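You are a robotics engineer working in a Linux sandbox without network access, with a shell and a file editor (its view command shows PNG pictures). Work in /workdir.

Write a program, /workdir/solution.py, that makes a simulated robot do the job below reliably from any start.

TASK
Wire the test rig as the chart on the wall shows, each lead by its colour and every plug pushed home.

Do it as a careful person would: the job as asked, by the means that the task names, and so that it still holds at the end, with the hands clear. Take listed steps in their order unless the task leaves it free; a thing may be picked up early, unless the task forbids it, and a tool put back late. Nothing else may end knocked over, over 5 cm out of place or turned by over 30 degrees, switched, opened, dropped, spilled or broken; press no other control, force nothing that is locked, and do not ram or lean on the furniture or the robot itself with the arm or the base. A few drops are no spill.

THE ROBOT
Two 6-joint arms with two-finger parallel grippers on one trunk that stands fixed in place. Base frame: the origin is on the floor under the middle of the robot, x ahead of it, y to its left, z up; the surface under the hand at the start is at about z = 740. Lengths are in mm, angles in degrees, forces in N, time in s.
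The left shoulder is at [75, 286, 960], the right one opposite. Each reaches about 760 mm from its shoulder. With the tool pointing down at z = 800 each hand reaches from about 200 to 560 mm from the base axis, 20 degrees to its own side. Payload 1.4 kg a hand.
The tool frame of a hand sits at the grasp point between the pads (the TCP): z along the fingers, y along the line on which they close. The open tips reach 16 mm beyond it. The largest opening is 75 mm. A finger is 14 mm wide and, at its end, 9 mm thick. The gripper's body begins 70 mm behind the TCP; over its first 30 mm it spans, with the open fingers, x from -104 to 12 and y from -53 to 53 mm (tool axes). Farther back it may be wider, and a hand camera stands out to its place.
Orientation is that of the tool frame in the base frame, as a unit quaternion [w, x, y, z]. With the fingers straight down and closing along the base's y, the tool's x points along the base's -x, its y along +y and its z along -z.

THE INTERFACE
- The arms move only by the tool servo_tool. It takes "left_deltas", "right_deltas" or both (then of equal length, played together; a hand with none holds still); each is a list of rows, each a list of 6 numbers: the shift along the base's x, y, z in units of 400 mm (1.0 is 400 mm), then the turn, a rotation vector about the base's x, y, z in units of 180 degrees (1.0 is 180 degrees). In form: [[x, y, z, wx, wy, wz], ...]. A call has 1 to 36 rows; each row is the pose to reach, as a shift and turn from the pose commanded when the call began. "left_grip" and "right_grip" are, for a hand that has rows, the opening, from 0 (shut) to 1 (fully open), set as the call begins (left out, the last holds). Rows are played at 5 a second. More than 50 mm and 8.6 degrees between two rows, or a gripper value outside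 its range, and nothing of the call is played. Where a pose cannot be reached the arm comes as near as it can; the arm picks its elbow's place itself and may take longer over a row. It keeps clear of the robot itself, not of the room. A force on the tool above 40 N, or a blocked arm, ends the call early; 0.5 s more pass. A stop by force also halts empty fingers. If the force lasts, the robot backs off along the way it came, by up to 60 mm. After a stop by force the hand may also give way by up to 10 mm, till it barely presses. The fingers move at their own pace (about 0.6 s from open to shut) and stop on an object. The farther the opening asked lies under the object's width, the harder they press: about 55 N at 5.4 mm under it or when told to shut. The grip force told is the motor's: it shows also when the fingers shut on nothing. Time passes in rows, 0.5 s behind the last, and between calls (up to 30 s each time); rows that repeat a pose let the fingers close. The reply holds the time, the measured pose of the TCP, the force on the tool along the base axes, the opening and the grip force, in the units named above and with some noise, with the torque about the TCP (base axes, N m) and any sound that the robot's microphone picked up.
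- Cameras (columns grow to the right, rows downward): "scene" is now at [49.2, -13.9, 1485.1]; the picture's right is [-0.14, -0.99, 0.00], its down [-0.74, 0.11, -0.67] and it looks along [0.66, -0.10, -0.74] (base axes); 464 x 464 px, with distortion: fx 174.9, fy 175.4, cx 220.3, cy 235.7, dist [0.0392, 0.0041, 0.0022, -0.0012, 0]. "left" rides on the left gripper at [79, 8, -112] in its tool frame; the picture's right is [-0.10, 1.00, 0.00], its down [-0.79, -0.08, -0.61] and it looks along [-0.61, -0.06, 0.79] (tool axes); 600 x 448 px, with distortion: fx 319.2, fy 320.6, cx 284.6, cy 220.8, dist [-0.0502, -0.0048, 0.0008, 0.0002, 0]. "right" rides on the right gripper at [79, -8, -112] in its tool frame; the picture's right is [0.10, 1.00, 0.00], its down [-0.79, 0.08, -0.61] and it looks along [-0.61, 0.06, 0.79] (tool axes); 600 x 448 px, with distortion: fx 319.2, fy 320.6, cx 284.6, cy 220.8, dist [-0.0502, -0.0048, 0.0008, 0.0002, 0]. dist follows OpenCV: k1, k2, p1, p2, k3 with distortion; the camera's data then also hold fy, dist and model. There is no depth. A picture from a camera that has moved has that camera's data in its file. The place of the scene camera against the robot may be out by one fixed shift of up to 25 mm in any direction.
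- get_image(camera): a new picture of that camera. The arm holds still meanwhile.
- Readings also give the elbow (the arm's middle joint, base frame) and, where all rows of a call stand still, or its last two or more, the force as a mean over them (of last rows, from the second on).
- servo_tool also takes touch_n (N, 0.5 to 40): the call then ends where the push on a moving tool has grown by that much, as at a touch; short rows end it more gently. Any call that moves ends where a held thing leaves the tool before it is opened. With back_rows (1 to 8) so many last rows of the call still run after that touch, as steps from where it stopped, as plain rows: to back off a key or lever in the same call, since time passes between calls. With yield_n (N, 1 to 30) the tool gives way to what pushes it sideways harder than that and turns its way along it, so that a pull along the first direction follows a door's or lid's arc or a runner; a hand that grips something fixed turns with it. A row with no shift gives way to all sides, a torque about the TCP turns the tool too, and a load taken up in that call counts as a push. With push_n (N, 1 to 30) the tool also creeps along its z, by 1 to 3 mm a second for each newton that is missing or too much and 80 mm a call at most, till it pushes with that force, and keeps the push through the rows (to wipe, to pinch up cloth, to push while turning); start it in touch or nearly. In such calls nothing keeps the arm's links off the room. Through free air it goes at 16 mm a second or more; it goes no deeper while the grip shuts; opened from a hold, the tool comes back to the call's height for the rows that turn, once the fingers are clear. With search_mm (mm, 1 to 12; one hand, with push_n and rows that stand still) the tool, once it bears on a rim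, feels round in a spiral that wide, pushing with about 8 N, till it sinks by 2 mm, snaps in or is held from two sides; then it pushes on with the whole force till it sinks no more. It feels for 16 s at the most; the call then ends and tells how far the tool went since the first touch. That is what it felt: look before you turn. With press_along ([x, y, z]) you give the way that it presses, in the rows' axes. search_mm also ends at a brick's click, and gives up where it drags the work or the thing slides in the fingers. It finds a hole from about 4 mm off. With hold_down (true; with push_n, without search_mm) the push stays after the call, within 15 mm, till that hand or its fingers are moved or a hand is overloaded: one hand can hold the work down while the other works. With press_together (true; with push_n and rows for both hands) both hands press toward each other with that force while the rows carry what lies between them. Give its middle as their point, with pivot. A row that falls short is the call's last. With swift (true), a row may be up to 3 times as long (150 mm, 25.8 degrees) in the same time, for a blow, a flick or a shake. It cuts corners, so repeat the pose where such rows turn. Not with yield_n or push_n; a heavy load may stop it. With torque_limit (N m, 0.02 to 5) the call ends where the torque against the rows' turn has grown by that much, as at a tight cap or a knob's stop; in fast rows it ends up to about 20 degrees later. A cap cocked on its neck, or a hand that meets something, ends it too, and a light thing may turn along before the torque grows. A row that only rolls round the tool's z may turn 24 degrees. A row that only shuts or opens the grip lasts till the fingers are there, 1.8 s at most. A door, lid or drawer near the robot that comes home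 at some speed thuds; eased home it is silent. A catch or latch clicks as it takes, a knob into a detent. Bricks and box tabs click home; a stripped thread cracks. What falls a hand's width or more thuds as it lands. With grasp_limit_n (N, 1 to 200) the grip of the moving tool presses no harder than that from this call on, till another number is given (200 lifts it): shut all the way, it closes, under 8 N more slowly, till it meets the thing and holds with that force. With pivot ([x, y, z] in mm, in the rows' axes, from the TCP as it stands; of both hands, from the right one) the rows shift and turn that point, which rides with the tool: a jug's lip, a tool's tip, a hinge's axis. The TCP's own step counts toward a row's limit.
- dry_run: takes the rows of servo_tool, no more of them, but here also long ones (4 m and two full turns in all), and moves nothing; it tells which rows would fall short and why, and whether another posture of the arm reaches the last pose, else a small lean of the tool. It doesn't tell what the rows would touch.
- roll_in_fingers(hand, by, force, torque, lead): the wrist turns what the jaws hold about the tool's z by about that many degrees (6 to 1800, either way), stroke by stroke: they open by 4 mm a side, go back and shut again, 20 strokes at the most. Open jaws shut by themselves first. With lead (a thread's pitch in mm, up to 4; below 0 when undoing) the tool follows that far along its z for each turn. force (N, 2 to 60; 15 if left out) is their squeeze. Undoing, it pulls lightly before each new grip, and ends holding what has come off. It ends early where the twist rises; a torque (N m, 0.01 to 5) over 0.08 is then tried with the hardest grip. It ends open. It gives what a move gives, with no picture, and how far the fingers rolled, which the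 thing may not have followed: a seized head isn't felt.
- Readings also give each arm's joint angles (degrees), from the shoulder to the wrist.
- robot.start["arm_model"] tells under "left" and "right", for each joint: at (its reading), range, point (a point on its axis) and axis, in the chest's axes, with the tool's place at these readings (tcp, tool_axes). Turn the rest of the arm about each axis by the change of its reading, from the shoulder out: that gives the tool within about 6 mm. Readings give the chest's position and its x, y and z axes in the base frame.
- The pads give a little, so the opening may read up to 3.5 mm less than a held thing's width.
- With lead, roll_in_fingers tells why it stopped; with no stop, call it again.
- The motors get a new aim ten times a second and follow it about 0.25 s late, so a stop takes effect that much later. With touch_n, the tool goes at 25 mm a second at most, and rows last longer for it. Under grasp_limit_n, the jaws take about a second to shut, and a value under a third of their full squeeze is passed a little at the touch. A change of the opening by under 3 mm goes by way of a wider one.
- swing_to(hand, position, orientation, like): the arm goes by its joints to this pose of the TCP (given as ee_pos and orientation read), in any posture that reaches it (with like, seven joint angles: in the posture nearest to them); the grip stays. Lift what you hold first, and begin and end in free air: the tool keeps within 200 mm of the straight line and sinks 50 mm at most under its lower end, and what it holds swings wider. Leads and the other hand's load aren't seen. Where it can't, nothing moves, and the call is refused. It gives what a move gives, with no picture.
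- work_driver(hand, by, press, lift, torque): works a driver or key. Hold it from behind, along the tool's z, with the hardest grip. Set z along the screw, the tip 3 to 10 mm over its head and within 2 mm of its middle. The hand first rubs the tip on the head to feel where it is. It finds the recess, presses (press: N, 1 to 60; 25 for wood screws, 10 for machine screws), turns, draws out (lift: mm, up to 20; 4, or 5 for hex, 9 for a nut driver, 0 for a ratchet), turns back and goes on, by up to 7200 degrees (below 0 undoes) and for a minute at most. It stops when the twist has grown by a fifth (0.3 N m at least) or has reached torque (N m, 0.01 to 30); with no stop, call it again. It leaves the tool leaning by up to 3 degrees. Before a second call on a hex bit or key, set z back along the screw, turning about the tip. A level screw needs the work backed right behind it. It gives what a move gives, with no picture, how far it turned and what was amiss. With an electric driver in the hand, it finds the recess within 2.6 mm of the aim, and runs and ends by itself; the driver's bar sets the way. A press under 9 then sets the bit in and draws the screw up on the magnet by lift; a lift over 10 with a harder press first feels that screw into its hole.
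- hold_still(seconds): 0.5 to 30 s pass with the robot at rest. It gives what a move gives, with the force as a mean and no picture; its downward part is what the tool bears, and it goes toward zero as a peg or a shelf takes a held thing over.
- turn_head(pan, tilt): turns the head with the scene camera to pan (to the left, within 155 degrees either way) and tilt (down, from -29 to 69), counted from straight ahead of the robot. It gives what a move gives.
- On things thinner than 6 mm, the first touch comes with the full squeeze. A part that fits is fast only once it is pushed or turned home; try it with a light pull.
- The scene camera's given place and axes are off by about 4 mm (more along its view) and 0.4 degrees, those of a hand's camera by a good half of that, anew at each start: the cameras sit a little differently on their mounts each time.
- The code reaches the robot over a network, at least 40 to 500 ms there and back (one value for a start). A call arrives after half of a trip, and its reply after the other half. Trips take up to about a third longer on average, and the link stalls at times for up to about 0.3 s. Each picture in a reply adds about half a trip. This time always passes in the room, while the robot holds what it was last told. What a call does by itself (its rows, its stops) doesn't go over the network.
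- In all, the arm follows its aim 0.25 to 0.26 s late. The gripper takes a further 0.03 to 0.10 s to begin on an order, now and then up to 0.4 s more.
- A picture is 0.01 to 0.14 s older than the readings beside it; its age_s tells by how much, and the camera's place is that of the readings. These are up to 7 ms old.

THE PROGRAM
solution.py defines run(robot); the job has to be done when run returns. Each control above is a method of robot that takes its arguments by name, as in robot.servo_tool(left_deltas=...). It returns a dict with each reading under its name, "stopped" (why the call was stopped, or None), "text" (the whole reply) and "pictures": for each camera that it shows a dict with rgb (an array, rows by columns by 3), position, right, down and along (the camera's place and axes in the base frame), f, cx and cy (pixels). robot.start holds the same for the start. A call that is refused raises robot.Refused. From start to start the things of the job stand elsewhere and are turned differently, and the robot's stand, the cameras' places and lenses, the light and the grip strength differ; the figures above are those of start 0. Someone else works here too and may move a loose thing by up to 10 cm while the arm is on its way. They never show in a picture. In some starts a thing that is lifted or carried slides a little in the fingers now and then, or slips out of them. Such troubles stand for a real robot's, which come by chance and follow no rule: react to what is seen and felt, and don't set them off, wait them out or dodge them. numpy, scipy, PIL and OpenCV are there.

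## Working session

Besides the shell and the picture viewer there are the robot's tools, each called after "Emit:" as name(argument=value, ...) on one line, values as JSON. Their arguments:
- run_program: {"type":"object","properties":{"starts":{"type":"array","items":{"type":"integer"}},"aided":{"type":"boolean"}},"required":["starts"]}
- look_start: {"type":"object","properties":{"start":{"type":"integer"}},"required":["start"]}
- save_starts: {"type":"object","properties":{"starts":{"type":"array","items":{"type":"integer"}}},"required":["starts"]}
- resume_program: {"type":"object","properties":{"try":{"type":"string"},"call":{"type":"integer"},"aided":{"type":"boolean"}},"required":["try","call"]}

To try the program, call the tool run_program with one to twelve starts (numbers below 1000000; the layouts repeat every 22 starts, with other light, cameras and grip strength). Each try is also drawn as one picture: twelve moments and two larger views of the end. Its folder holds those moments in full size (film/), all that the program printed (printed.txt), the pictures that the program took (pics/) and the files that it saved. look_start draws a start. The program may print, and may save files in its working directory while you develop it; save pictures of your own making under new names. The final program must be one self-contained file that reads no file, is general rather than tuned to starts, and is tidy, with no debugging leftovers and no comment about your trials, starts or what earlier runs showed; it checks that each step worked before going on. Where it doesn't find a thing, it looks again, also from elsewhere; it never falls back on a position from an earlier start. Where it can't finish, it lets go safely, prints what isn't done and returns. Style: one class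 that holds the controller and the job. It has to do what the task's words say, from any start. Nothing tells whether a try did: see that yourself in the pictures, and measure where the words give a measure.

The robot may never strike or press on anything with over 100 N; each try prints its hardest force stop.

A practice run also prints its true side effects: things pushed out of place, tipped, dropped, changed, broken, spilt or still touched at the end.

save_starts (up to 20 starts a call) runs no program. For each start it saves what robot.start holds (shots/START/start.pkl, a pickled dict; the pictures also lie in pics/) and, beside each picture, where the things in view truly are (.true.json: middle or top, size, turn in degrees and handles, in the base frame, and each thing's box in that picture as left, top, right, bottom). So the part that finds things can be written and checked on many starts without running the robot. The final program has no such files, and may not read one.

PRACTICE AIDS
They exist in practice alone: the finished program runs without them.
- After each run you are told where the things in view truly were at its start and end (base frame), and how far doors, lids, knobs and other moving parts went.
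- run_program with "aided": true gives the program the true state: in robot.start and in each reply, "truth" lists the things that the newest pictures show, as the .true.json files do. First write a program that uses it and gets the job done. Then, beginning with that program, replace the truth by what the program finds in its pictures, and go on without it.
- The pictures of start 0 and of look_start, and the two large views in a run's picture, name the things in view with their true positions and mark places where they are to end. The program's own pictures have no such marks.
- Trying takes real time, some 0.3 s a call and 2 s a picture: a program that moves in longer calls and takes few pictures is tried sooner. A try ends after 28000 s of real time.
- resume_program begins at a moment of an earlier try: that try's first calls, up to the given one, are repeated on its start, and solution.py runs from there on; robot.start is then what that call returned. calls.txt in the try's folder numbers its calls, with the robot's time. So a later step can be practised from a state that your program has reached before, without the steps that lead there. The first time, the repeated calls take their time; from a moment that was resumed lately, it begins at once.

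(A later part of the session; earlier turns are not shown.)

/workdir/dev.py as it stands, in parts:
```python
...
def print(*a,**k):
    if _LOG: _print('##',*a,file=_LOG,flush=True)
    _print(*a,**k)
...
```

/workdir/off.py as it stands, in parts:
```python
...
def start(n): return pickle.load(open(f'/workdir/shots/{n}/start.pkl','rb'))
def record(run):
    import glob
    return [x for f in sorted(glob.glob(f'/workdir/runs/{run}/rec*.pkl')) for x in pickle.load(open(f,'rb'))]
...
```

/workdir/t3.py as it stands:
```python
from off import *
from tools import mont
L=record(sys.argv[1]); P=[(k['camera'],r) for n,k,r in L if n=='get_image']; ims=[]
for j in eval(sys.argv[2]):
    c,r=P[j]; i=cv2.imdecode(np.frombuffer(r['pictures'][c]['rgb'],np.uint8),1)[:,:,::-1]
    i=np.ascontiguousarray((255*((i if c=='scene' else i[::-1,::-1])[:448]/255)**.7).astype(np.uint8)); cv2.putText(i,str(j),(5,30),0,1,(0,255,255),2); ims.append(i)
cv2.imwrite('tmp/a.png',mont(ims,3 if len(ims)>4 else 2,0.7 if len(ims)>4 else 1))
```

Emit:
resume_program(try="044_start170", call=192, aided=true)

```text
start 170: the program ran to its end; ended at 400 s after 11 calls; force stops 1, the hardest at 40 N; side effects: lead red a is still touched; picture: runs/045_start170/film.png
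truly, at the start (base frame, mm): red lead middle [207.0, 85.0, 743.0]; red plug middle [219.0, 259.0, 746.0], turned -4.0 degrees; red plug middle [194.0, -90.0, 746.0], turned 176.0 degrees; yellow lead middle [290.0, 142.0, 743.0]; yellow plug middle [313.0, 316.0, 746.0], turned -7.0 degrees; yellow plug middle [267.0, -34.0, 746.0], turned 173.0 degrees; blue lead middle [399.0, 124.0, 743.0]; blue plug middle [410.0, 300.0, 746.0], turned -4.0 degrees; blue plug middle [387.0, -52.0, 746.0], turned 176.0 degrees; green lead middle [230.0, -343.0, 743.0]; green plug middle [243.0, -167.0, 746.0], turned -4.0 degrees; green plug middle [217.0, -519.0, 746.0], turned 176.0 degrees; white lead middle [365.0, -236.0, 744.0]; white plug middle [317.0, -69.0, 746.0], turned 16.0 degrees; white plug middle [415.0, -403.0, 747.0], turned -163.0 degrees; purple lead middle [382.0, -319.0, 743.0]
truly, at the end (base frame, mm): red lead middle [305.0, 114.0, 752.0]; red plug middle [230.0, 267.0, 746.0], turned 11.0 degrees; red plug middle [437.0, 22.0, 779.0], turned -95.0 degrees; yellow lead middle [377.0, 64.0, 770.0]; yellow plug middle [445.0, 190.0, 782.0], turned -89.0 degrees; yellow plug middle [446.0, -60.0, 782.0], turned -90.0 degrees; blue lead middle [356.0, 46.0, 761.0]; blue plug middle [445.0, 108.0, 782.0], turned -90.0 degrees; blue plug middle [445.0, -20.0, 782.0], turned -90.0 degrees; green lead middle [230.0, -343.0, 743.0]; green plug middle [243.0, -167.0, 746.0], turned -4.0 degrees; green plug middle [217.0, -519.0, 746.0], turned 176.0 degrees; white lead middle [365.0, -236.0, 744.0]; white plug middle [317.0, -69.0, 746.0], turned 16.0 degrees; white plug middle [415.0, -403.0, 747.0], turned -163.0 degrees; purple lead middle [382.0,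 -319.0, 743.0]
hold [228.7, 260.6, 759.0] [-2.2, -1.4, 9.2] [0.23, 0.24, 0.0] 41.1 [-2.5, 5.9, 0.0, 160.5, 10.1, 88.6, 76.4] None []
still [228.7, 260.6, 759.0] [-1.0, -0.9, 9.6] [0.17, 0.21, -0.03] 41.1 [-2.5, 5.9, 0.0, 160.5, 10.1, 88.6, 76.4] None ["left joints allow a turn about the tool's z of: [20.0, -10.0]"]
up1 [228.7, 260.6, 759.2] [-1.1, -1.0, 5.6] [0.13, 0.14, 0.01] 41.1 [-2.5, 5.8, 0.0, 160.5, 10.3, 88.6, 76.4] None ["left joints allow a turn about the tool's z of: [30.0, -10.0]"]
up1 [228.7, 260.6, 759.4] [-0.4, -0.7, 3.1] [0.11, 0.08, -0.02] 41.1 [-2.6, 5.8, 0.0, 160.5, 10.3, 88.6, 76.4] None ["left joints allow a turn about the tool's z of: [60.0, -10.0]"]
up1 [228.6, 260.6, 759.9] [0.4, -2.3, -0.3] [0.11, 0.0, -0.04] 41.1 [-2.6, 5.7, 0.0, 160.5, 10.4, 88.6, 76.4] None ["left joints allow a turn about the tool's z of: [170.0, -10.0]"]
down [228.7, 260.5, 759.1] [-1.1, -0.3, 9.0] [0.17, 0.25, -0.01] 41.1 [-2.6, 5.9, 0.0, 160.5, 10.2, 88.5, 76.4] None ["left joints allow a turn about the tool's z of: [20.0, -10.0]"]
fwd2 [228.8, 260.3, 758.8] [-3.1, -0.3, 11.3] [0.16, 0.07, 0.03] 41.1 [-2.5, 6.3, 0.0, 160.2, 10.4, 88.6, 76.4] None ["left joints allow a turn about the tool's z of: [20.0, -10.0]"]
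fwd2 [229.0, 260.2, 758.8] [-4.5, 0.8, 11.4] [0.13, -0.23, 0.08] 40.5 [-2.6, 6.5, 0.0, 160.1, 10.5, 88.4, 76.3] None ["left joints allow a turn about the tool's z of: [20.0, -10.0]"]
fwd2 [229.1, 260.5, 758.8] [-4.3, 1.0, 12.2] [0.14, -0.21, 0.07] 40.5 [-2.7, 6.6, 0.0, 159.9, 10.7, 88.4, 76.2] None ["left joints allow a turn about the tool's z of: [20.0, -20.0]"]
back [229.0, 260.2, 759.1] [0.8, 0.6, 9.4] [0.14, -0.12, 0.08] 40.6 [-2.6, 6.4, 0.0, 160.0, 10.7, 88.3, 76.2] None ["left joints allow a turn about the tool's z of: [20.0, -10.0]"]
shut [228.5, 260.0, 759.5] [-0.4, 0.2, 1.4] [-0.01, 0.03, -0.06] 21.4 [-2.6, 6.1, 0.0, 160.2, 10.7, 88.3, 76.3] stopped in row 1 (left hand): the force on the tool passed i ["left joints allow a turn about the tool's z of: [80.0, -10.0]"]
```

```bash
cd /workdir && cat > t90.py <<'E'
from off import *
import os,re
allv=[]
for run in sorted(os.listdir('runs')):
    if not (run[:3] in('034','035','041','044')): continue
    L=record(run); ev=[]; lines=open(f'runs/{run}/log.txt').read().split('\n')
    for j,l in enumerate(lines):
        if ' width ' in l and 'lead' not in l or 'stopped in row 1 ' in l:
            if '   at ' in lines[j-1] and '   at ' in lines[j-2]:
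                a,b=[int(lines[j-i].split('/')[0])-1 for i in (2,1)]
                h='left' if 'left_deltas' in L[a][1] else 'right'
                d=L[b][2][h+'_ft_force'][2]-L[a][2][h+'_ft_force'][2]; m=[float(v) for v in re.search(r'miss \[(.*)\]',lines[j-1])[1].split()]
                allv.append((d,L[b][2][h+'_ft_force'][2],m[2],L[b][2][h+'_joint angles'][3]))
                if d>3.5: ev.append(f'{b}:d{d:.0f} f{allv[-1][1]:.0f} m{m[2]:.1f} e{allv[-1][3]:.0f} '+l.split()[-2][:5])
    if ev: print(run,' | '.join(ev[:20]))
A=np.array(allv); print(len(A)); print(np.percentile(A,[1,10,50,90,99],axis=0))
E
python t90.py
```

```text
034_start100 89:d4 f5 m0.6 e138 10.8 | 341:d6 f3 m-0.5 e120 11.5
034_start101 212:d5 f6 m0.5 e156 11.4
034_start102 217:d8 f10 m1.8 e157 measu
034_start104 179:d5 f7 m0.9 e160 11.2 | 189:d4 f6 m0.7 e158 11.3 | 386:d5 f7 m-2.3 e154 15.6
034_start107 81:d9 f11 m0.3 e149 11.0 | 333:d4 f6 m0.7 e130 11.1
034_start108 91:d7 f7 m1.0 e155 11.0 | 240:d5 f7 m2.3 e138 15.9
034_start94 222:d4 f2 m0.6 e138 11.3 | 425:d10 f11 m-1.1 e164 15.8
034_start96 46:d4 f2 m-1.1 e89 15.9
034_start98 141:d4 f6 m1.7 e147 11.5 | 407:d7 f9 m2.3 e145 15.3 | 461:d6 f9 m-1.5 e154 15.6
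034_start99 63:d4 f5 m-0.2 e128 15.6 | 152:d5 f7 m0.3 e157 11.3 | 185:d5 f7 m1.0 e140 10.9
035_start111 149:d4 f7 m2.0 e157 11.6 | 158:d4 f7 m0.6 e154 11.3
035_start112 143:d4 f6 m1.4 e146 11.3
035_start114 235:d6 f3 m0.3 e110 10.4
035_start115 147:d4 f4 m0.2 e150 11.3 | 157:d4 f5 m0.0 e137 10.8
035_start117 148:d5 f8 m1.4 e152 11.2 | 158:d8 f11 m0.3 e154 11.4
035_start118 143:d7 f9 m0.5 e158 11.6 | 373:d6 f3 m-0.6 e150 15.5
035_start127 117:d4 f2 m3.0 e66 15.4 | 209:d4 f3 m3.9 e95 15.6
035_start128 108:d4 f6 m1.8 e134 10.9 | 340:d13 f14 m0.3 e152 15.6
041_start133 296:d6 f3 m-0.3 e135 15.4
041_start138 252:d4 f2 m-0.0 e137 11.6
041_start140 588:d4 f5 m2.9 e105 11.4 | 640:d6 f4 m3.1 e103 11.6 | 663:d8 f6 m1.3 e105 11.7
041_start142 60:d6 f3 m-0.8 e146 15.6 | 419:d5 f3 m2.3 e134 11.0 | 433:d4 f6 m-1.0 e157 4.1 | 493:d4 f6 m0.6 e150 15.7 | 737:d10 f12 m0.1 e163 11.6 | 766:d5 f7 m0.3 e160 15.9
041_start145 99:d4 f2 m1.2 e70 15.7 | 198:d4 f5 m2.7 e143 11.5 | 235:d6 f8 m0.6 e156 11.1
041_start146 260:d4 f6 m3.5 e147 11.2 | 372:d14 f16 m-0.4 e159 15.6
041_start148 488:d4 f11 m2.9 e152 10.9
041_start151 50:d13 f14 m-0.5 e151 10.8 | 94:d8 f9 m1.1 e150 11.4 | 398:d4 f6 m0.8 e154 15.5
041_start152 97:d10 f8 m1.3 e154 10.9 | 122:d5 f7 m1.1 e144 11.5 | 277:d4 f6 m0.3 e158 15.9
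041_start164 303:d5 f2 m1.2 e143 11.0
044_start160 236:d16 f14 m3.1 e140 11.3 | 245:d8 f11 m0.6 e145 11.2
044_start162 364:d4 f7 m0.5 e144 15.7
044_start165 157:d6 f9 m1.4 e154 11.1 | 167:d10 f13 m-0.5 e162 10.8 | 298:d4 f6 m0.3 e149 15.8 | 387:d5 f7 m0.7 e148 15.9
044_start167 286:d8 f10 m0.6 e156 11.3
044_start170 192:d7 f10 m1.8 e161 measu | 207:d7 f9 m1.5 e159 measu | 503:d5 f9 m1.7 e164 15.7 | 597:d9 f7 m-0.2 e145 28.1 | 618:d6 f9 m0.9 e158 measu | 644:d7 f9 m3.2 e148 11.1 | 759:d11 f8 m2.1 e145 11.1 | 878:d7 f10 m0.6 e161 15.9
044_start173 80:d5 f7 m2.2 e150 11.2 | 153:d4 f5 m0.5 e132 15.8 | 221:d6 f3 m1.8 e125 15.4 | 282:d4 f6 m3.1 e134 11.6 | 389:d4 f6 m1.6 e153 15.7
044_start174 202:d4 f2 m0.7 e139 15.4 | 244:d7 f8 m1.0 e153 15.6 | 455:d12 f10 m3.4 e126 11.5
044_start184 148:d4 f7 m0.4 e158 11.1
044_start186 67:d6 f3 m2.5 e142 15.4 | 144:d4 f6 m-0.1 e155 11.5 | 341:d8 f6 m3.1 e144 10.8
044_start196 438:d11 f8 m2.8 e141 11.3
044_start208 292:d10 f7 m3.0 e142 10.9 | 354:d6 f9 m-0.0 e163 15.8 | 412:d7 f9 m0.2 e148 15.8
666
[[ -1.6    0.5   -1.8   67.69]
 [ -0.6    1.4   -0.9  104.85]
 [  0.7    2.55   0.2  132.55]
 [  4.4    5.8    1.6  153.7 ]
 [ 10.57  11.11   3.1  163.23]]
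```

```bash
cd /workdir && cat > solution.py <<'E'
import numpy as np
def run(robot):
    def show(tag,r):
        print(tag,r['left_ee_pos'],r['left_ft_force'],r['left_torque'],r['left_grip_width'],r['stopped'] and r['stopped'][:60])
    def mv(d,n=4,**k):
        return robot.servo_tool(left_deltas=[[d[0]/400,d[1]/400,d[2]/400,0,0,0]]*n,**k)
    show('up',mv((0,0,2.2),2))
    show('shut',mv((0,0,0),6,left_grip=0.0))
E
```

```text
(no output)
```

Emit:
resume_program(try="044_start170", call=192, aided=true)

```text
start 170: the program ran to its end; ended at 387 s after 2 calls; force stops 0; side effects: lead red a is still touched; picture: runs/046_start170/film.png
truly, at the start (base frame, mm): red lead middle [207.0, 85.0, 743.0]; red plug middle [219.0, 259.0, 746.0], turned -4.0 degrees; red plug middle [194.0, -90.0, 746.0], turned 176.0 degrees; yellow lead middle [290.0, 142.0, 743.0]; yellow plug middle [313.0, 316.0, 746.0], turned -7.0 degrees; yellow plug middle [267.0, -34.0, 746.0], turned 173.0 degrees; blue lead middle [399.0, 124.0, 743.0]; blue plug middle [410.0, 300.0, 746.0], turned -4.0 degrees; blue plug middle [387.0, -52.0, 746.0], turned 176.0 degrees; green lead middle [230.0, -343.0, 743.0]; green plug middle [243.0, -167.0, 746.0], turned -4.0 degrees; green plug middle [217.0, -519.0, 746.0], turned 176.0 degrees; white lead middle [365.0, -236.0, 744.0]; white plug middle [317.0, -69.0, 746.0], turned 16.0 degrees; white plug middle [415.0, -403.0, 747.0], turned -163.0 degrees; purple lead middle [382.0, -319.0, 743.0]
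truly, at the end (base frame, mm): red lead middle [300.0, 117.0, 752.0]; red plug middle [230.0, 267.0, 747.0], turned -13.0 degrees; red plug middle [437.0, 22.0, 779.0], turned -95.0 degrees; yellow lead middle [377.0, 65.0, 770.0]; yellow plug middle [445.0, 190.0, 782.0], turned -89.0 degrees; yellow plug middle [446.0, -60.0, 782.0], turned -90.0 degrees; blue lead middle [356.0, 46.0, 761.0]; blue plug middle [445.0, 108.0, 782.0], turned -90.0 degrees; blue plug middle [445.0, -20.0, 782.0], turned -90.0 degrees; green lead middle [230.0, -343.0, 743.0]; green plug middle [243.0, -167.0, 746.0], turned -4.0 degrees; green plug middle [217.0, -519.0, 746.0], turned 176.0 degrees; white lead middle [365.0, -236.0, 744.0]; white plug middle [317.0, -69.0, 746.0], turned 16.0 degrees; white plug middle [415.0, -403.0, 747.0], turned -163.0 degrees; purple lead middle [382.0, -319.0, 743.0]
up [228.7, 260.6, 759.2] [-1.1, -1.6, 5.2] [0.15, 0.22, 0.0] 41.1 None
shut [227.9, 260.7, 759.3] [1.1, -0.5, 4.4] [0.07, 0.13, -0.05] 11.2 None
```

```bash
cd /workdir && awk '/===== purple SOUND/ && !f {f=1} f' runs/044_start170/log.txt | cut -c1-190 | head -64; python t3.py 044_start170 "[87,88,91,92,93,96,97,100,101]"
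```

```text
 291/ 86 ===== purple SOUND clock 583.9 real 624
 293/ 87 seen purple [-75 -45] [('[-81 -96]', 70, '[1.14 0.00]')]
 293/ 87 taking purple right [0 -45 0] 
 295/ 88   hover ('[-81.8 -96.0 -36.9]', 68, '[0.82 0.42]')
 297/ 89   at [-81.4 -93.8 -35.7] 70 0.8 miss [-2.2 1.1 13.3]
 299/ 90   at [-81.8 -93.4 -35.8] 70 0.96 miss [-1.3 2.8 0.5]
 300/ 90   width 11.1 54.1
 304/ 91   rig 0.77 570 [0.0 -0.2] [0.6 -0.4 -1.2 -0.1 0.2 -0.0]
 306/ 92   rig 0.85 561 [0.2 0.0 0.0 0.0 -0.0 0.1]
 306/ 92   held 0.7 27 [0.2 0.3 2.5]
 306/ 92   again [-7.5 -0.7 -0.2]
 308/ 93   before [-6.2 -0.3 2.2]
 309/ 93   push 0.0 [-1.1 -0.5 1.9] 
 313/ 93   trimmed [-1.1 -0.2 0.5] 
 314/ 93   push 3.5 [-0.1 -0.2 1.5] 
 315/ 93   push 3.5 [7.5 -0.3 -2.6] 
 316/ 93   push 17.5 [12.1 -0.1 -3.1] 
 317/ 93   push 24.5 [12.3 -0.1 -3.5] 
 318/ 93   push 3.5 [12.3 -0.3 -3.3] 
 323/ 94   gap SOUND [(3.5, 0.5), (3.6, 0.53), (3.5, 0.51), (3.6, 0.52), (9.8, 0.29)] cover 0.83 rig 0.82 
 323/ 94   inspect SOUND [0 0 80] 0.82 224 [-1.0 1.0 -0.5 0.1 0.2 0.2]
 327/ 95   width 11.6 54.5
 328/ 95   push 3.5 [10.1 -1.2 -0.6] 
 329/ 95   push 17.5 [10.7 -1.4 -1.0] 
 330/ 95   push 24.5 [10.9 -1.1 -1.6] 
 331/ 95   push 3.5 [11.6 -1.1 -1.1] 
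 336/ 96   gap SOUND [(3.3, 0.54), (3.4, 0.41), (3.4, 0.41), (3.5, 0.44), (8.1, 0.37)] cover 0.86 rig 0.85 
 336/ 96   inspect SOUND [0 0 80] 0.85 232 [-1.0 1.0 -0.8 0.0 0.2 0.2]
## purple plug for SOUND: the plug is not home
 338/ 96 ===== purple SOUND clock 685.7 real 773
 340/ 97   gap SOUND [(3.3, 0.49), (3.3, 0.51), (3.4, 0.49), (3.4, 0.55), (9.8, 0.36)] cover 0.85 rig 0.82 
 340/ 97   inspect SOUND [0 0 80] 0.82 228 [0.3 -0.1 0.1 0.0 -0.1 -0.0]
 344/ 98   width 11.7 54.1
 345/ 98   push 3.5 [10.2 -1.8 -0.4] 
 346/ 98   push 17.5 [10.7 -0.7 -0.7] 
 347/ 98   push 24.5 [11.1 -0.3 -1.1] 
 348/ 98   push 3.5 [11.5 -0.3 -0.5] 
 353/ 99   gap SOUND [(3.4, 0.5), (3.4, 0.5), (3.6, 0.56), (3.6, 0.48), (7.7, 0.46)] cover 0.8 rig 0.78 
 353/ 99   inspect SOUND [0 0 80] 0.78 214 [-0.9 1.2 -0.6 0.1 0.2 0.2]
 357/100   width 10.9 53.8
 358/100   push 0.0 [-20.0 -1.9 -5.2] 
## purple plug for SOUND: the plug is not home
 365/100 ===== green SERVO clock 750.2 real 858
 367/100   heard pop, pop
 368/101 seen green [-241 -419] [('[-241 -417]', -97, '[0.70 0.25]')]
 370/102 seen green [-235 -330] [('[-241 -418]', -94, '[1.15 0.00]'), ('[-214 -66]', 85, '[1.10 0.00]')]
 372/103 taking green right [-3 12 24] ('to', '[-150 -118]', -60, True)
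 374/104   hover ('[-240.3 -420.1 -36.8]', -91, '[1.12 0.75]')
 376/105   at [-239.6 -420.3 -37.2] -92 0.81 miss [-0.5 0.1 14.4]
 378/106   at [-239.3 -420.9 -37.1] -93 0.68 miss [0.2 0.4 2.2]
 379/106   width 15.4 53.5
 384/107   hover ('[-145.2 -114.3 -35.5]', -48, '[1.03 0.48]')
 386/108   at [-147.7 -115.8 -34.0] -48 0.49 miss [0.9 -0.9 -0.7]
 387/108   width 11.7 54.4
 387/108   tip over [-90 -148] 0 1
## green plug for SERVO: another plug was heard to come out
 396/109   gap SPEAKER [(0.9, 0.64), (0.9, 0.61), (0.9, 0.61), (5.8, 0.51), (11.1, 0.4)] cover 1.0 rig 0.77 
 396/109   inspect SPEAKER [0 0 80] 0.77 204 [-0.3 -0.6 0.3 -0.1 0.1 0.1]
 398/110   gap CAMERA [(2.0, 0.12), (2.0, 0.17), (3.0, 0.18), (10.1, 0.22), (10.0, 0.21)] cover 0.2 rig 0.74 T[355 -392 746] -112.0 90
 398/110   inspect CAMERA [0 0 80] 0.74 283 [-0.0 0.3 0.3 0.1 -0.0 -0.0]
 400/111   gap CAMERA [(1.6, 0.14), (1.7, 0.14), (2.8, 0.12), (7.6, 0.06), (12.8, 0.15)] cover 0.2 rig 0.72 T[355 -392 746] -112.0 90
 400/111   inspect CAMERA [0 0 -80] 0.72 248 [-0.4 -1.9 0.1 0.1 -0.0 -0.7]
 402/112   gap CAMERA [(2.3, 0.12), (2.3, 0.11), (2.5, 0.14), (2.6, 0.13), (12.9, 0.14)] cover 0.22 rig 0.75 T[355 -392 746] -112.0 90
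 402/112   inspect CAMERA [10 -12 80] 0.75 289 [-0.2 0.8 0.4 0.2 0.0 -0.0]
```

View /workdir/tmp/a.png

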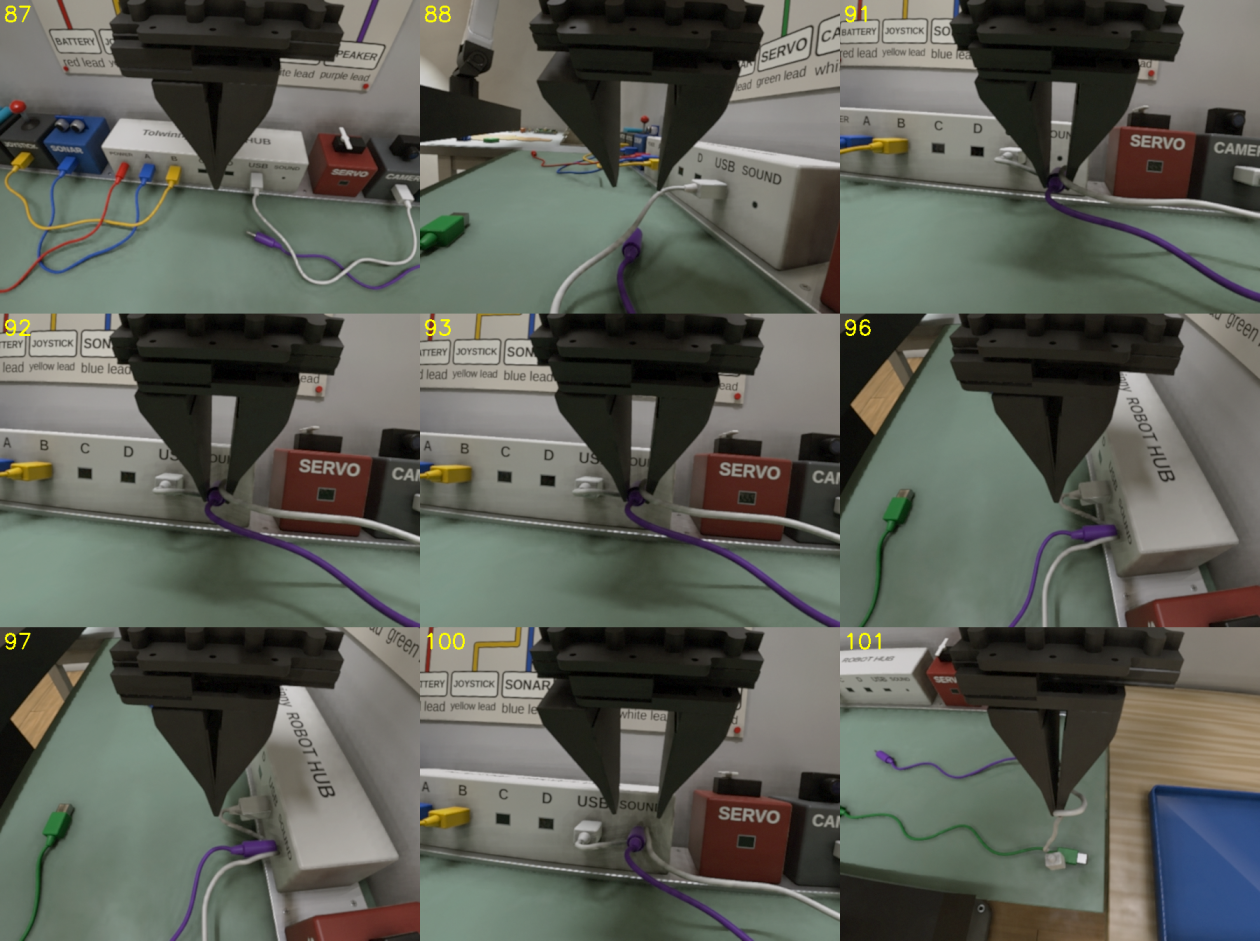

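```bash
cd /workdir && cat > t91.py <<'E'
from off import *
run,a,b=sys.argv[1:4]; L=record(run)
for i in range(int(a),int(b)+1):
    n,k,r=L[i]
    if n=='get_image': print(i,'pic'); continue
    h=[x for x in ('left','right') if x+'_deltas' in k or k.get('hand')==x][0]
    T=[(t['name'][:8],np.round(t['centre']).astype(int).tolist()) for t in r.get('truth',[]) if t['name'].startswith(sys.argv[4])]
    print(i,h[0],len(k.get(h+'_deltas',[])),'grip',k.get(h+'_grip') and round(k[h+'_grip']*75),r[h+'_ee_pos'],r[h+'_ft_force'],r[h+'_grip_width'],r.get('heard'),T)
E
python t91.py 044_start170 355 372 white
```

```text
355 pic
356 r 9 grip None [426.0, -220.8, 789.8] [-1.5, 0.0, 3.1] 26.2 None [('white le', [407, -281, 776]), ('white pl', [443, -181, 782]), ('white pl', [443, -389, 782])]
357 r 6 grip 0.0 [424.7, -221.4, 789.1] [-4.8, -0.2, 4.0] 10.9 None [('white le', [407, -278, 776]), ('white pl', [443, -181, 782]), ('white pl', [443, -389, 782])]
358 r 19 grip None [394.4, -221.6, 785.2] [-0.6, -1.2, -0.3] 11.4 None [('white le', [392, -282, 775]), ('white pl', [443, -179, 782]), ('white pl', [443, -389, 782])]
359 r 9 grip None [331.4, -221.0, 775.5] [2.4, 0.1, 0.4] 11.4 None [('white le', [365, -280, 770]), ('white pl', [443, -181, 782]), ('white pl', [443, -389, 782])]
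360 r 21 grip None [323.1, -204.2, 773.2] [-0.6, 0.3, 3.1] 11.4 None [('white le', [366, -265, 773]), ('white pl', [441, -178, 783]), ('white pl', [443, -389, 782])]
361 r 8 grip None [326.6, -199.8, 758.1] [-0.5, -1.5, 4.6] 11.4 None [('white le', [368, -263, 766]), ('white pl', [441, -178, 783]), ('white pl', [443, -389, 782])]
362 r 4 grip 24 [325.1, -199.7, 756.4] [0.8, -0.6, 3.2] 24.5 None [('white le', [368, -267, 765]), ('white pl', [441, -178, 783]), ('white pl', [443, -389, 782])]
363 r 7 grip None [327.5, -198.7, 792.9] [-0.7, -0.6, -3.5] 24.5 None [('white le', [366, -270, 786]), ('white pl', [441, -178, 783]), ('white pl', [443, -389, 782])]
364 r 4 grip 37 [326.6, -199.0, 792.8] [0.0, 1.3, -2.8] 37.6 None [('white le', [366, -272, 785]), ('white pl', [441, -178, 783]), ('white pl', [443, -389, 782])]
365 r 4 grip None [327.7, -198.9, 801.0] [0.6, 0.2, -3.5] 37.6 None [('white le', [367, -272, 790]), ('white pl', [441, -178, 783]), ('white pl', [443, -389, 782])]
366 r 6 grip None [327.5, -198.6, 840.4] [-0.8, -0.9, -2.7] 37.6 None [('white le', [370, -269, 804]), ('white pl', [441, -178, 783]), ('white pl', [443, -389, 782])]
367 r 18 grip 0.0 [224.3, -508.3, 908.0] [-1.7, 4.0, -0.6] 1.2 pop, pop [('white le', [259, -505, 846]), ('white pl', [196, -525, 781]), ('white pl', [371, -455, 764])]
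368 pic
369 r 6 grip 0.0 [231.8, -420.1, 909.1] [3.2, -3.0, -0.7] 1.2 None [('white le', [263, -441, 843]), ('white pl', [226, -428, 778]), ('white pl', [374, -450, 755])]
370 pic
371 r 7 grip 0.0 [289.1, -298.2, 922.6] [-3.2, -1.1, -2.0] 1.2 None [('white le', [302, -336, 850]), ('white pl', [288, -300, 792]), ('white pl', [367, -421, 753])]
372 pic
```

```bash
cd /workdir && cat runs/03[2-5]_*/log.txt runs/041_*/log.txt runs/044_*/log.txt | grep '^##' | grep -v clock | sed -E 's/## ([a-z]+ plug for [A-Z]+: )?//; s/(red|blue|green|white|yellow|purple) //; s/row [0-9]+ \([a-z]+ hand\)//; s/into [A-Z]+//' | cut -c1-90 | sort | uniq -c | sort -rn; grep -l "not home" runs/03[2-5]_*/log.txt runs/041_*/log.txt runs/044_*/log.txt runs/036*/printed.txt; grep -l "heard.*pop" runs/03[2-5]_*/log.txt runs/041_*/log.txt runs/044_*/log.txt; ls -d runs/03[2-5]_* runs/041_* runs/044_* | wc -l
```

```text
     68 All plugs are home.
     13 the fingers did not shut on the lead alone
     12 the fingers did not get around the plug
      6 the plug does not sit right in the fingers
      6 the arm was stopped: stopped in : the force on the tool passed its limit at 40 N (the read
      5 the plug is not home
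      5 the plug does not come to lie well
      5 the fingers did not shut on the plug alone
      5 While pushing: the arm was stopped: stopped in : the arm was blocked (hand on something ou
      4 the plug was lost from view
      3 the plug is not where it was seen
      2 the plug slipped out
      2 the plug is out of reach
      2 the plug did not go 
      2 the fingers did not get around the plug again
      2 the arm was stopped: out of reach
      2 While pushing: the arm was stopped: stopped in : the force on the tool passed its limit at
      2 While leaning the hand: the arm was stopped: stopped in : the force on the tool passed its
      1 the arm was stopped: stopped in : the held thing left the tool; the commanded pose is now 
      1 something holds the plug back
      1 another plug was heard to come out
      1 While pushing: the arm was stopped: stopped in : the held thing left the tool; the command
      1 While pushing: the arm was stopped: stopped in : the arm was blocked; the commanded pose i
      1 While looking at SERVO: the arm was stopped: stopped in : the arm was blocked (forearm on 
      1 While leaning the hand: the arm was stopped: stopped in : the held thing left the tool; th
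      1 While laying a plug down: the arm was stopped: stopped in : the force on the tool passed i
      1 Not done: the plug is not home in B
runs/032_start76/log.txt
runs/041_start140/log.txt
runs/041_start148/log.txt
runs/044_start170/log.txt
runs/036_start1012/printed.txt
runs/036_start1022/printed.txt
runs/041_start142/log.txt
runs/044_start170/log.txt
69
```

```bash
cd /workdir && awk '/===== purple SOUND/ && !f {f=1} f' runs/044_start196/log.txt | cut -c1-150 | head -28; python t91.py 044_start196 285 300 zzz | grep -v pic; python t3.py 044_start196 "[83,85,86,91]"
```

```text
 295/ 82 ===== purple SOUND clock 649.2 real 644
 297/ 83 seen purple [-46 41] [('[-47 34]', 84, '[0.90 0.00]')]
 299/ 84 taking purple right [-14 -44 -33] ('to', '[-90 -120]', 60, True)
 301/ 85   hover ('[-45.7 41.0 -36.7]', 89, '[1.08 0.92]')
 303/ 86   at [-45.6 41.2 -35.9] 89 0.64 miss [-0.1 -4.6 19.2]
 305/ 87   at [-45.7 41.9 -36.3] 89 0.64 miss [0.2 -4.6 17.0]
 307/ 88   at [-45.7 41.9 -35.1] 88 0.71 miss [0.6 -5.0 16.2]
 308/ 88   astray [-12.6 -2.9 -24.5 -1.8 3.1 0.4]
 311/ 89   at [-45.1 42.4 -35.6] 88 0.87 miss [1.1 -4.8 15.7]
 313/ 90   at [-44.7 42.7 -35.6] 88 0.7 miss [0.6 -4.8 15.6]
 314/ 90   astray [-11.6 1.9 -23.9 -0.9 3.0 1.4]
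 317/ 91   at [-44.2 43.5 -36.5] 89 0.77 miss [0.6 -3.8 15.1]
## purple plug for SOUND: the fingers did not get around the purple plug
 318/ 91 ===== purple SOUND clock 686.4 real 691
 321/ 92 seen purple [-47 34] [('[-47 40]', 87, '[1.09 0.00]')]
 323/ 93 taking purple right [-14 -44 -33] ('to', '[-90 -120]', 60, True)
 325/ 94   hover ('[-45.5 41.4 -37.1]', 88, '[1.03 0.82]')
 327/ 95   at [-46.0 40.7 -36.5] 88 0.73 miss [0.6 -0.0 15.8]
 329/ 96   at [-44.7 41.3 -36.1] 88 0.74 miss [0.5 -0.0 13.2]
 331/ 97   at [-44.7 41.2 -35.7] 88 0.69 miss [0.2 -0.0 13.2]
 333/ 98   at [-44.9 41.8 -36.4] 88 0.72 miss [0.7 0.7 12.9]
 335/ 99   at [-44.1 42.1 -36.7] 88 0.71 miss [0.3 1.1 13.5]
 337/100   at [-43.2 43.0 -36.7] 89 0.84 miss [-0.1 2.3 12.8]
## purple plug for SOUND: the fingers did not get around the purple plug
 338/100 ===== purple SPEAKER clock 717.1 real 727
 341/101 seen purple [-53 -311] [('[-53 -311]', -92, '[1.13 0.00]'), ('[-46 43]', 89, '[1.06 0.00]')]
 341/101 taking purple right [4 -45 9] 
 343/102   hover ('[-52.8 -314.3 -37.6]', -91, '[1.00 0.75]')
285 r 8 grip None [414.1, -91.7, 792.6] [-2.4, -2.0, 0.8] 15.6 None []
286 r 4 grip None [414.6, -92.8, 792.7] [-1.5, -0.6, -0.1] 15.6 None []
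287 r 5 grip None [415.3, -92.9, 793.2] [-5.0, 0.6, -1.1] 15.6 None []
288 r 10 grip None [423.3, -93.6, 791.0] [-10.0, -2.9, 4.2] 15.6 None []
289 r 16 grip None [428.1, -93.1, 790.4] [-9.4, -2.6, 4.1] 15.6 snap []
290 r 5 grip None [427.3, -93.2, 790.4] [0.5, 2.2, 2.4] 15.5 None []
291 r 4 grip 28 [426.0, -94.7, 789.1] [-0.5, -0.4, 0.0] 27.7 None []
292 r 6 grip None [412.9, -92.7, 820.7] [1.8, 1.4, -2.4] 27.7 None []
293 r 4 grip None [402.2, -91.5, 839.8] [3.5, 1.9, -1.0] 27.7 None []
294 r 20 grip 0.0 [408.0, -81.7, 841.3] [-4.8, -2.9, 0.1] 0.1 None []
296 r 20 grip 0.0 [348.1, -3.0, 932.5] [1.9, 1.2, -0.6] 0.1 None []
298 r 8 grip 0.0 [288.8, -164.4, 918.8] [3.8, 2.3, 0.5] 0.1 None []
300 r 21 grip 41 [401.6, -26.8, 803.4] [0.3, 0.4, 2.0] 41.1 None []
```

View /workdir/tmp/a.png

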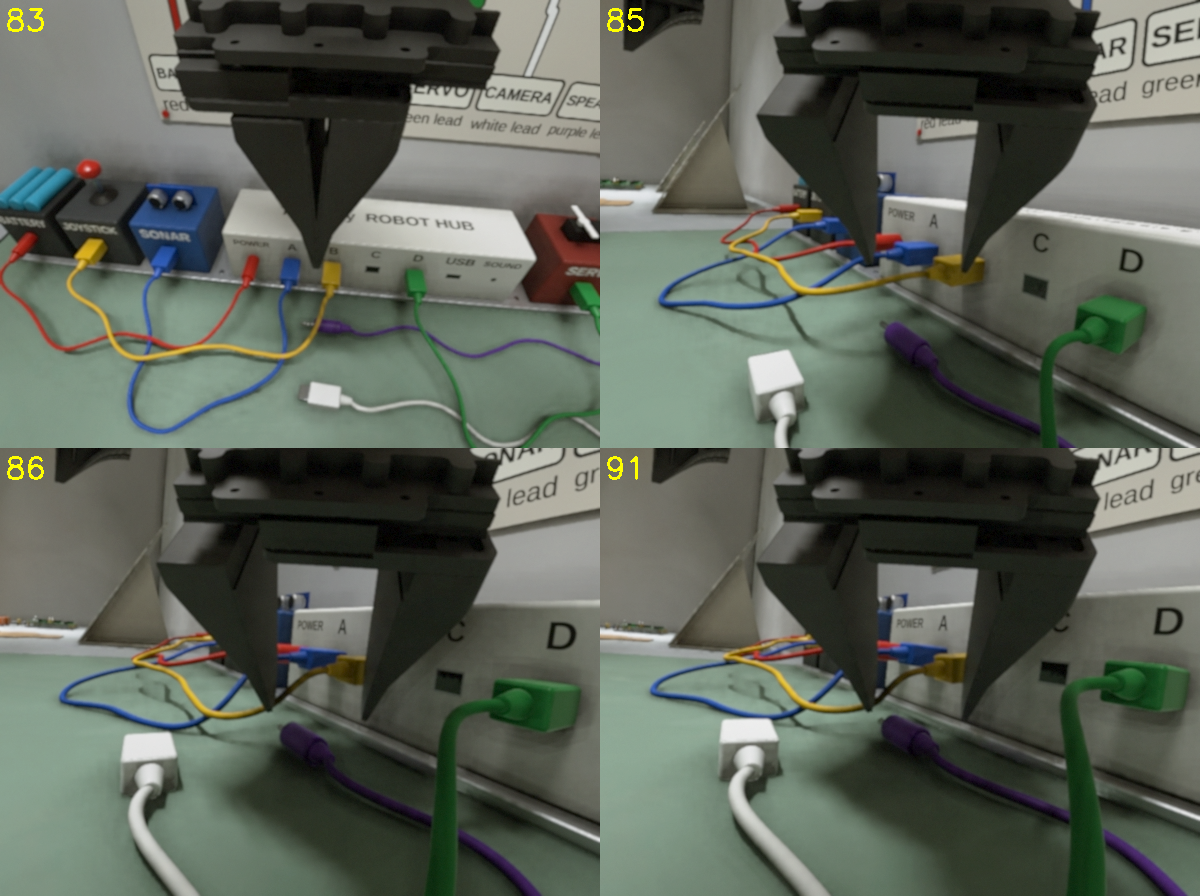

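```bash
cd /workdir && cat > t92.py <<'E'
import glob,re,ast
seen={}
for f in sorted(glob.glob('runs/0[34]*_start*/log.txt')):
    n=int(re.search(r'start(\d+)',f)[1])%22
    for l in open(f):
        if ' base [' in l and '{' in l:
            try: d=ast.literal_eval(l[l.index('{'):])
            except Exception: continue
            seen[n]=d
for n in sorted(seen):
    out=[]
    for c,ps in seen[n].items():
        side=1 if c in('red','yellow','blue') else -1
        for p in ps:
            x,y=map(float,p[0][1:-1].split())
            if x>-125 and side*y<5: out.append(f'{c} {x:.0f},{y:.0f} h{p[2]}')
    print(n,out)
E
python t92.py
```

```text
0 []
1 []
2 []
3 ['yellow -65,-18 h[1.14 0.00]']
4 []
5 []
6 []
7 []
8 ['purple -103,23 h[1.08 0.00]']
9 []
10 ['blue -37,-65 h[1.15 0.00]', 'white -109,37 h[1.08 0.00]']
11 ['blue -55,-4 h[1.10 0.00]']
12 ['purple -79,40 h[1.07 0.00]']
13 []
14 ['yellow -49,-4 h[1.13 0.00]']
15 ['green -113,27 h[1.13 0.00]', 'blue -44,-42 h[1.17 0.00]']
16 []
17 ['yellow -42,-34 h[1.15 0.00]']
18 ['blue -34,-64 h[1.16 0.00]', 'purple -72,31 h[1.11 0.00]']
19 ['yellow -58,-4 h[1.04 0.00]']
20 ['purple -46,41 h[1.13 0.00]', 'white -112,38 h[1.06 0.00]']
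21 []
```

```bash
cd /workdir && cat > t93.py <<'E'
import glob,re
for f in sorted(glob.glob('runs/03[2-5]_*/log.txt')+glob.glob('runs/04[14]_*/log.txt')):
    L=open(f).read().split('\n')
    for i,l in enumerate(L):
        if 'hover' in l and 'taking' in L[i-1]:
            z=[]; j=i+1
            while '   at ' in L[j] or 'astray' in L[j]:
                if '   at ' in L[j]: z.append(float(re.search(r'miss \[(.*)\]',L[j])[1].split()[2]))
                j+=1
            if any(v>5.5 for v in z[1::2]): print(f[5:-8],L[i].split()[0],z[1::2],L[j][-40:])
E
python t93.py
```

```text
034_start108 346/ [16.3, 15.0, 14.2] ngers did not get around the purple plug
034_start96 35/ [-1.5, 6.4, -1.1]   48/ 21   width 15.9 52.2
035_start127 202/ [8.0, 3.9]  211/ 63   width 15.6 55.9
041_start140 629/166 [6.6, 4.1, 3.1]  642/172   width 11.6 52.0
041_start142 322/ [14.4, 14.4, 7.0] ngers did not get around the purple plug
041_start142 363/108 [13.8, 13.8, 8.7] ingers did not get around the green plug
041_start142 381/116 [13.8, 14.2, 13.6] ingers did not get around the green plug
041_start142 408/128 [13.7, 12.8, 2.3]  421/134   width 11.0 49.9
041_start152 303/ [15.8, 15.1, 15.0] ngers did not get around the purple plug
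044_start170 541/157 [10.7, 10.6, 11.3] ingers did not get around the green plug
044_start170 584/171 [12.6, -2.1, -0.2]  599/177   width 28.1 54.4
044_start170 796/236 [12.4, 11.2, 10.8] ingers did not get around the green plug
044_start174 307/ [14.3, 13.0, 12.0] ngers did not get around the purple plug
044_start174 329/ [14.9, 14.6, 13.7] ngers did not get around the purple plug
044_start174 448/131 [8.0, 3.4]  457/135   width 11.5 60.2
044_start186 122/ [-0.2, 12.2, 11.8]  fingers did not get around the red plug
044_start196 301/ [17.0, 15.7, 15.1] ngers did not get around the purple plug
044_start196 325/ [13.2, 12.9, 12.8] ngers did not get around the purple plug
```

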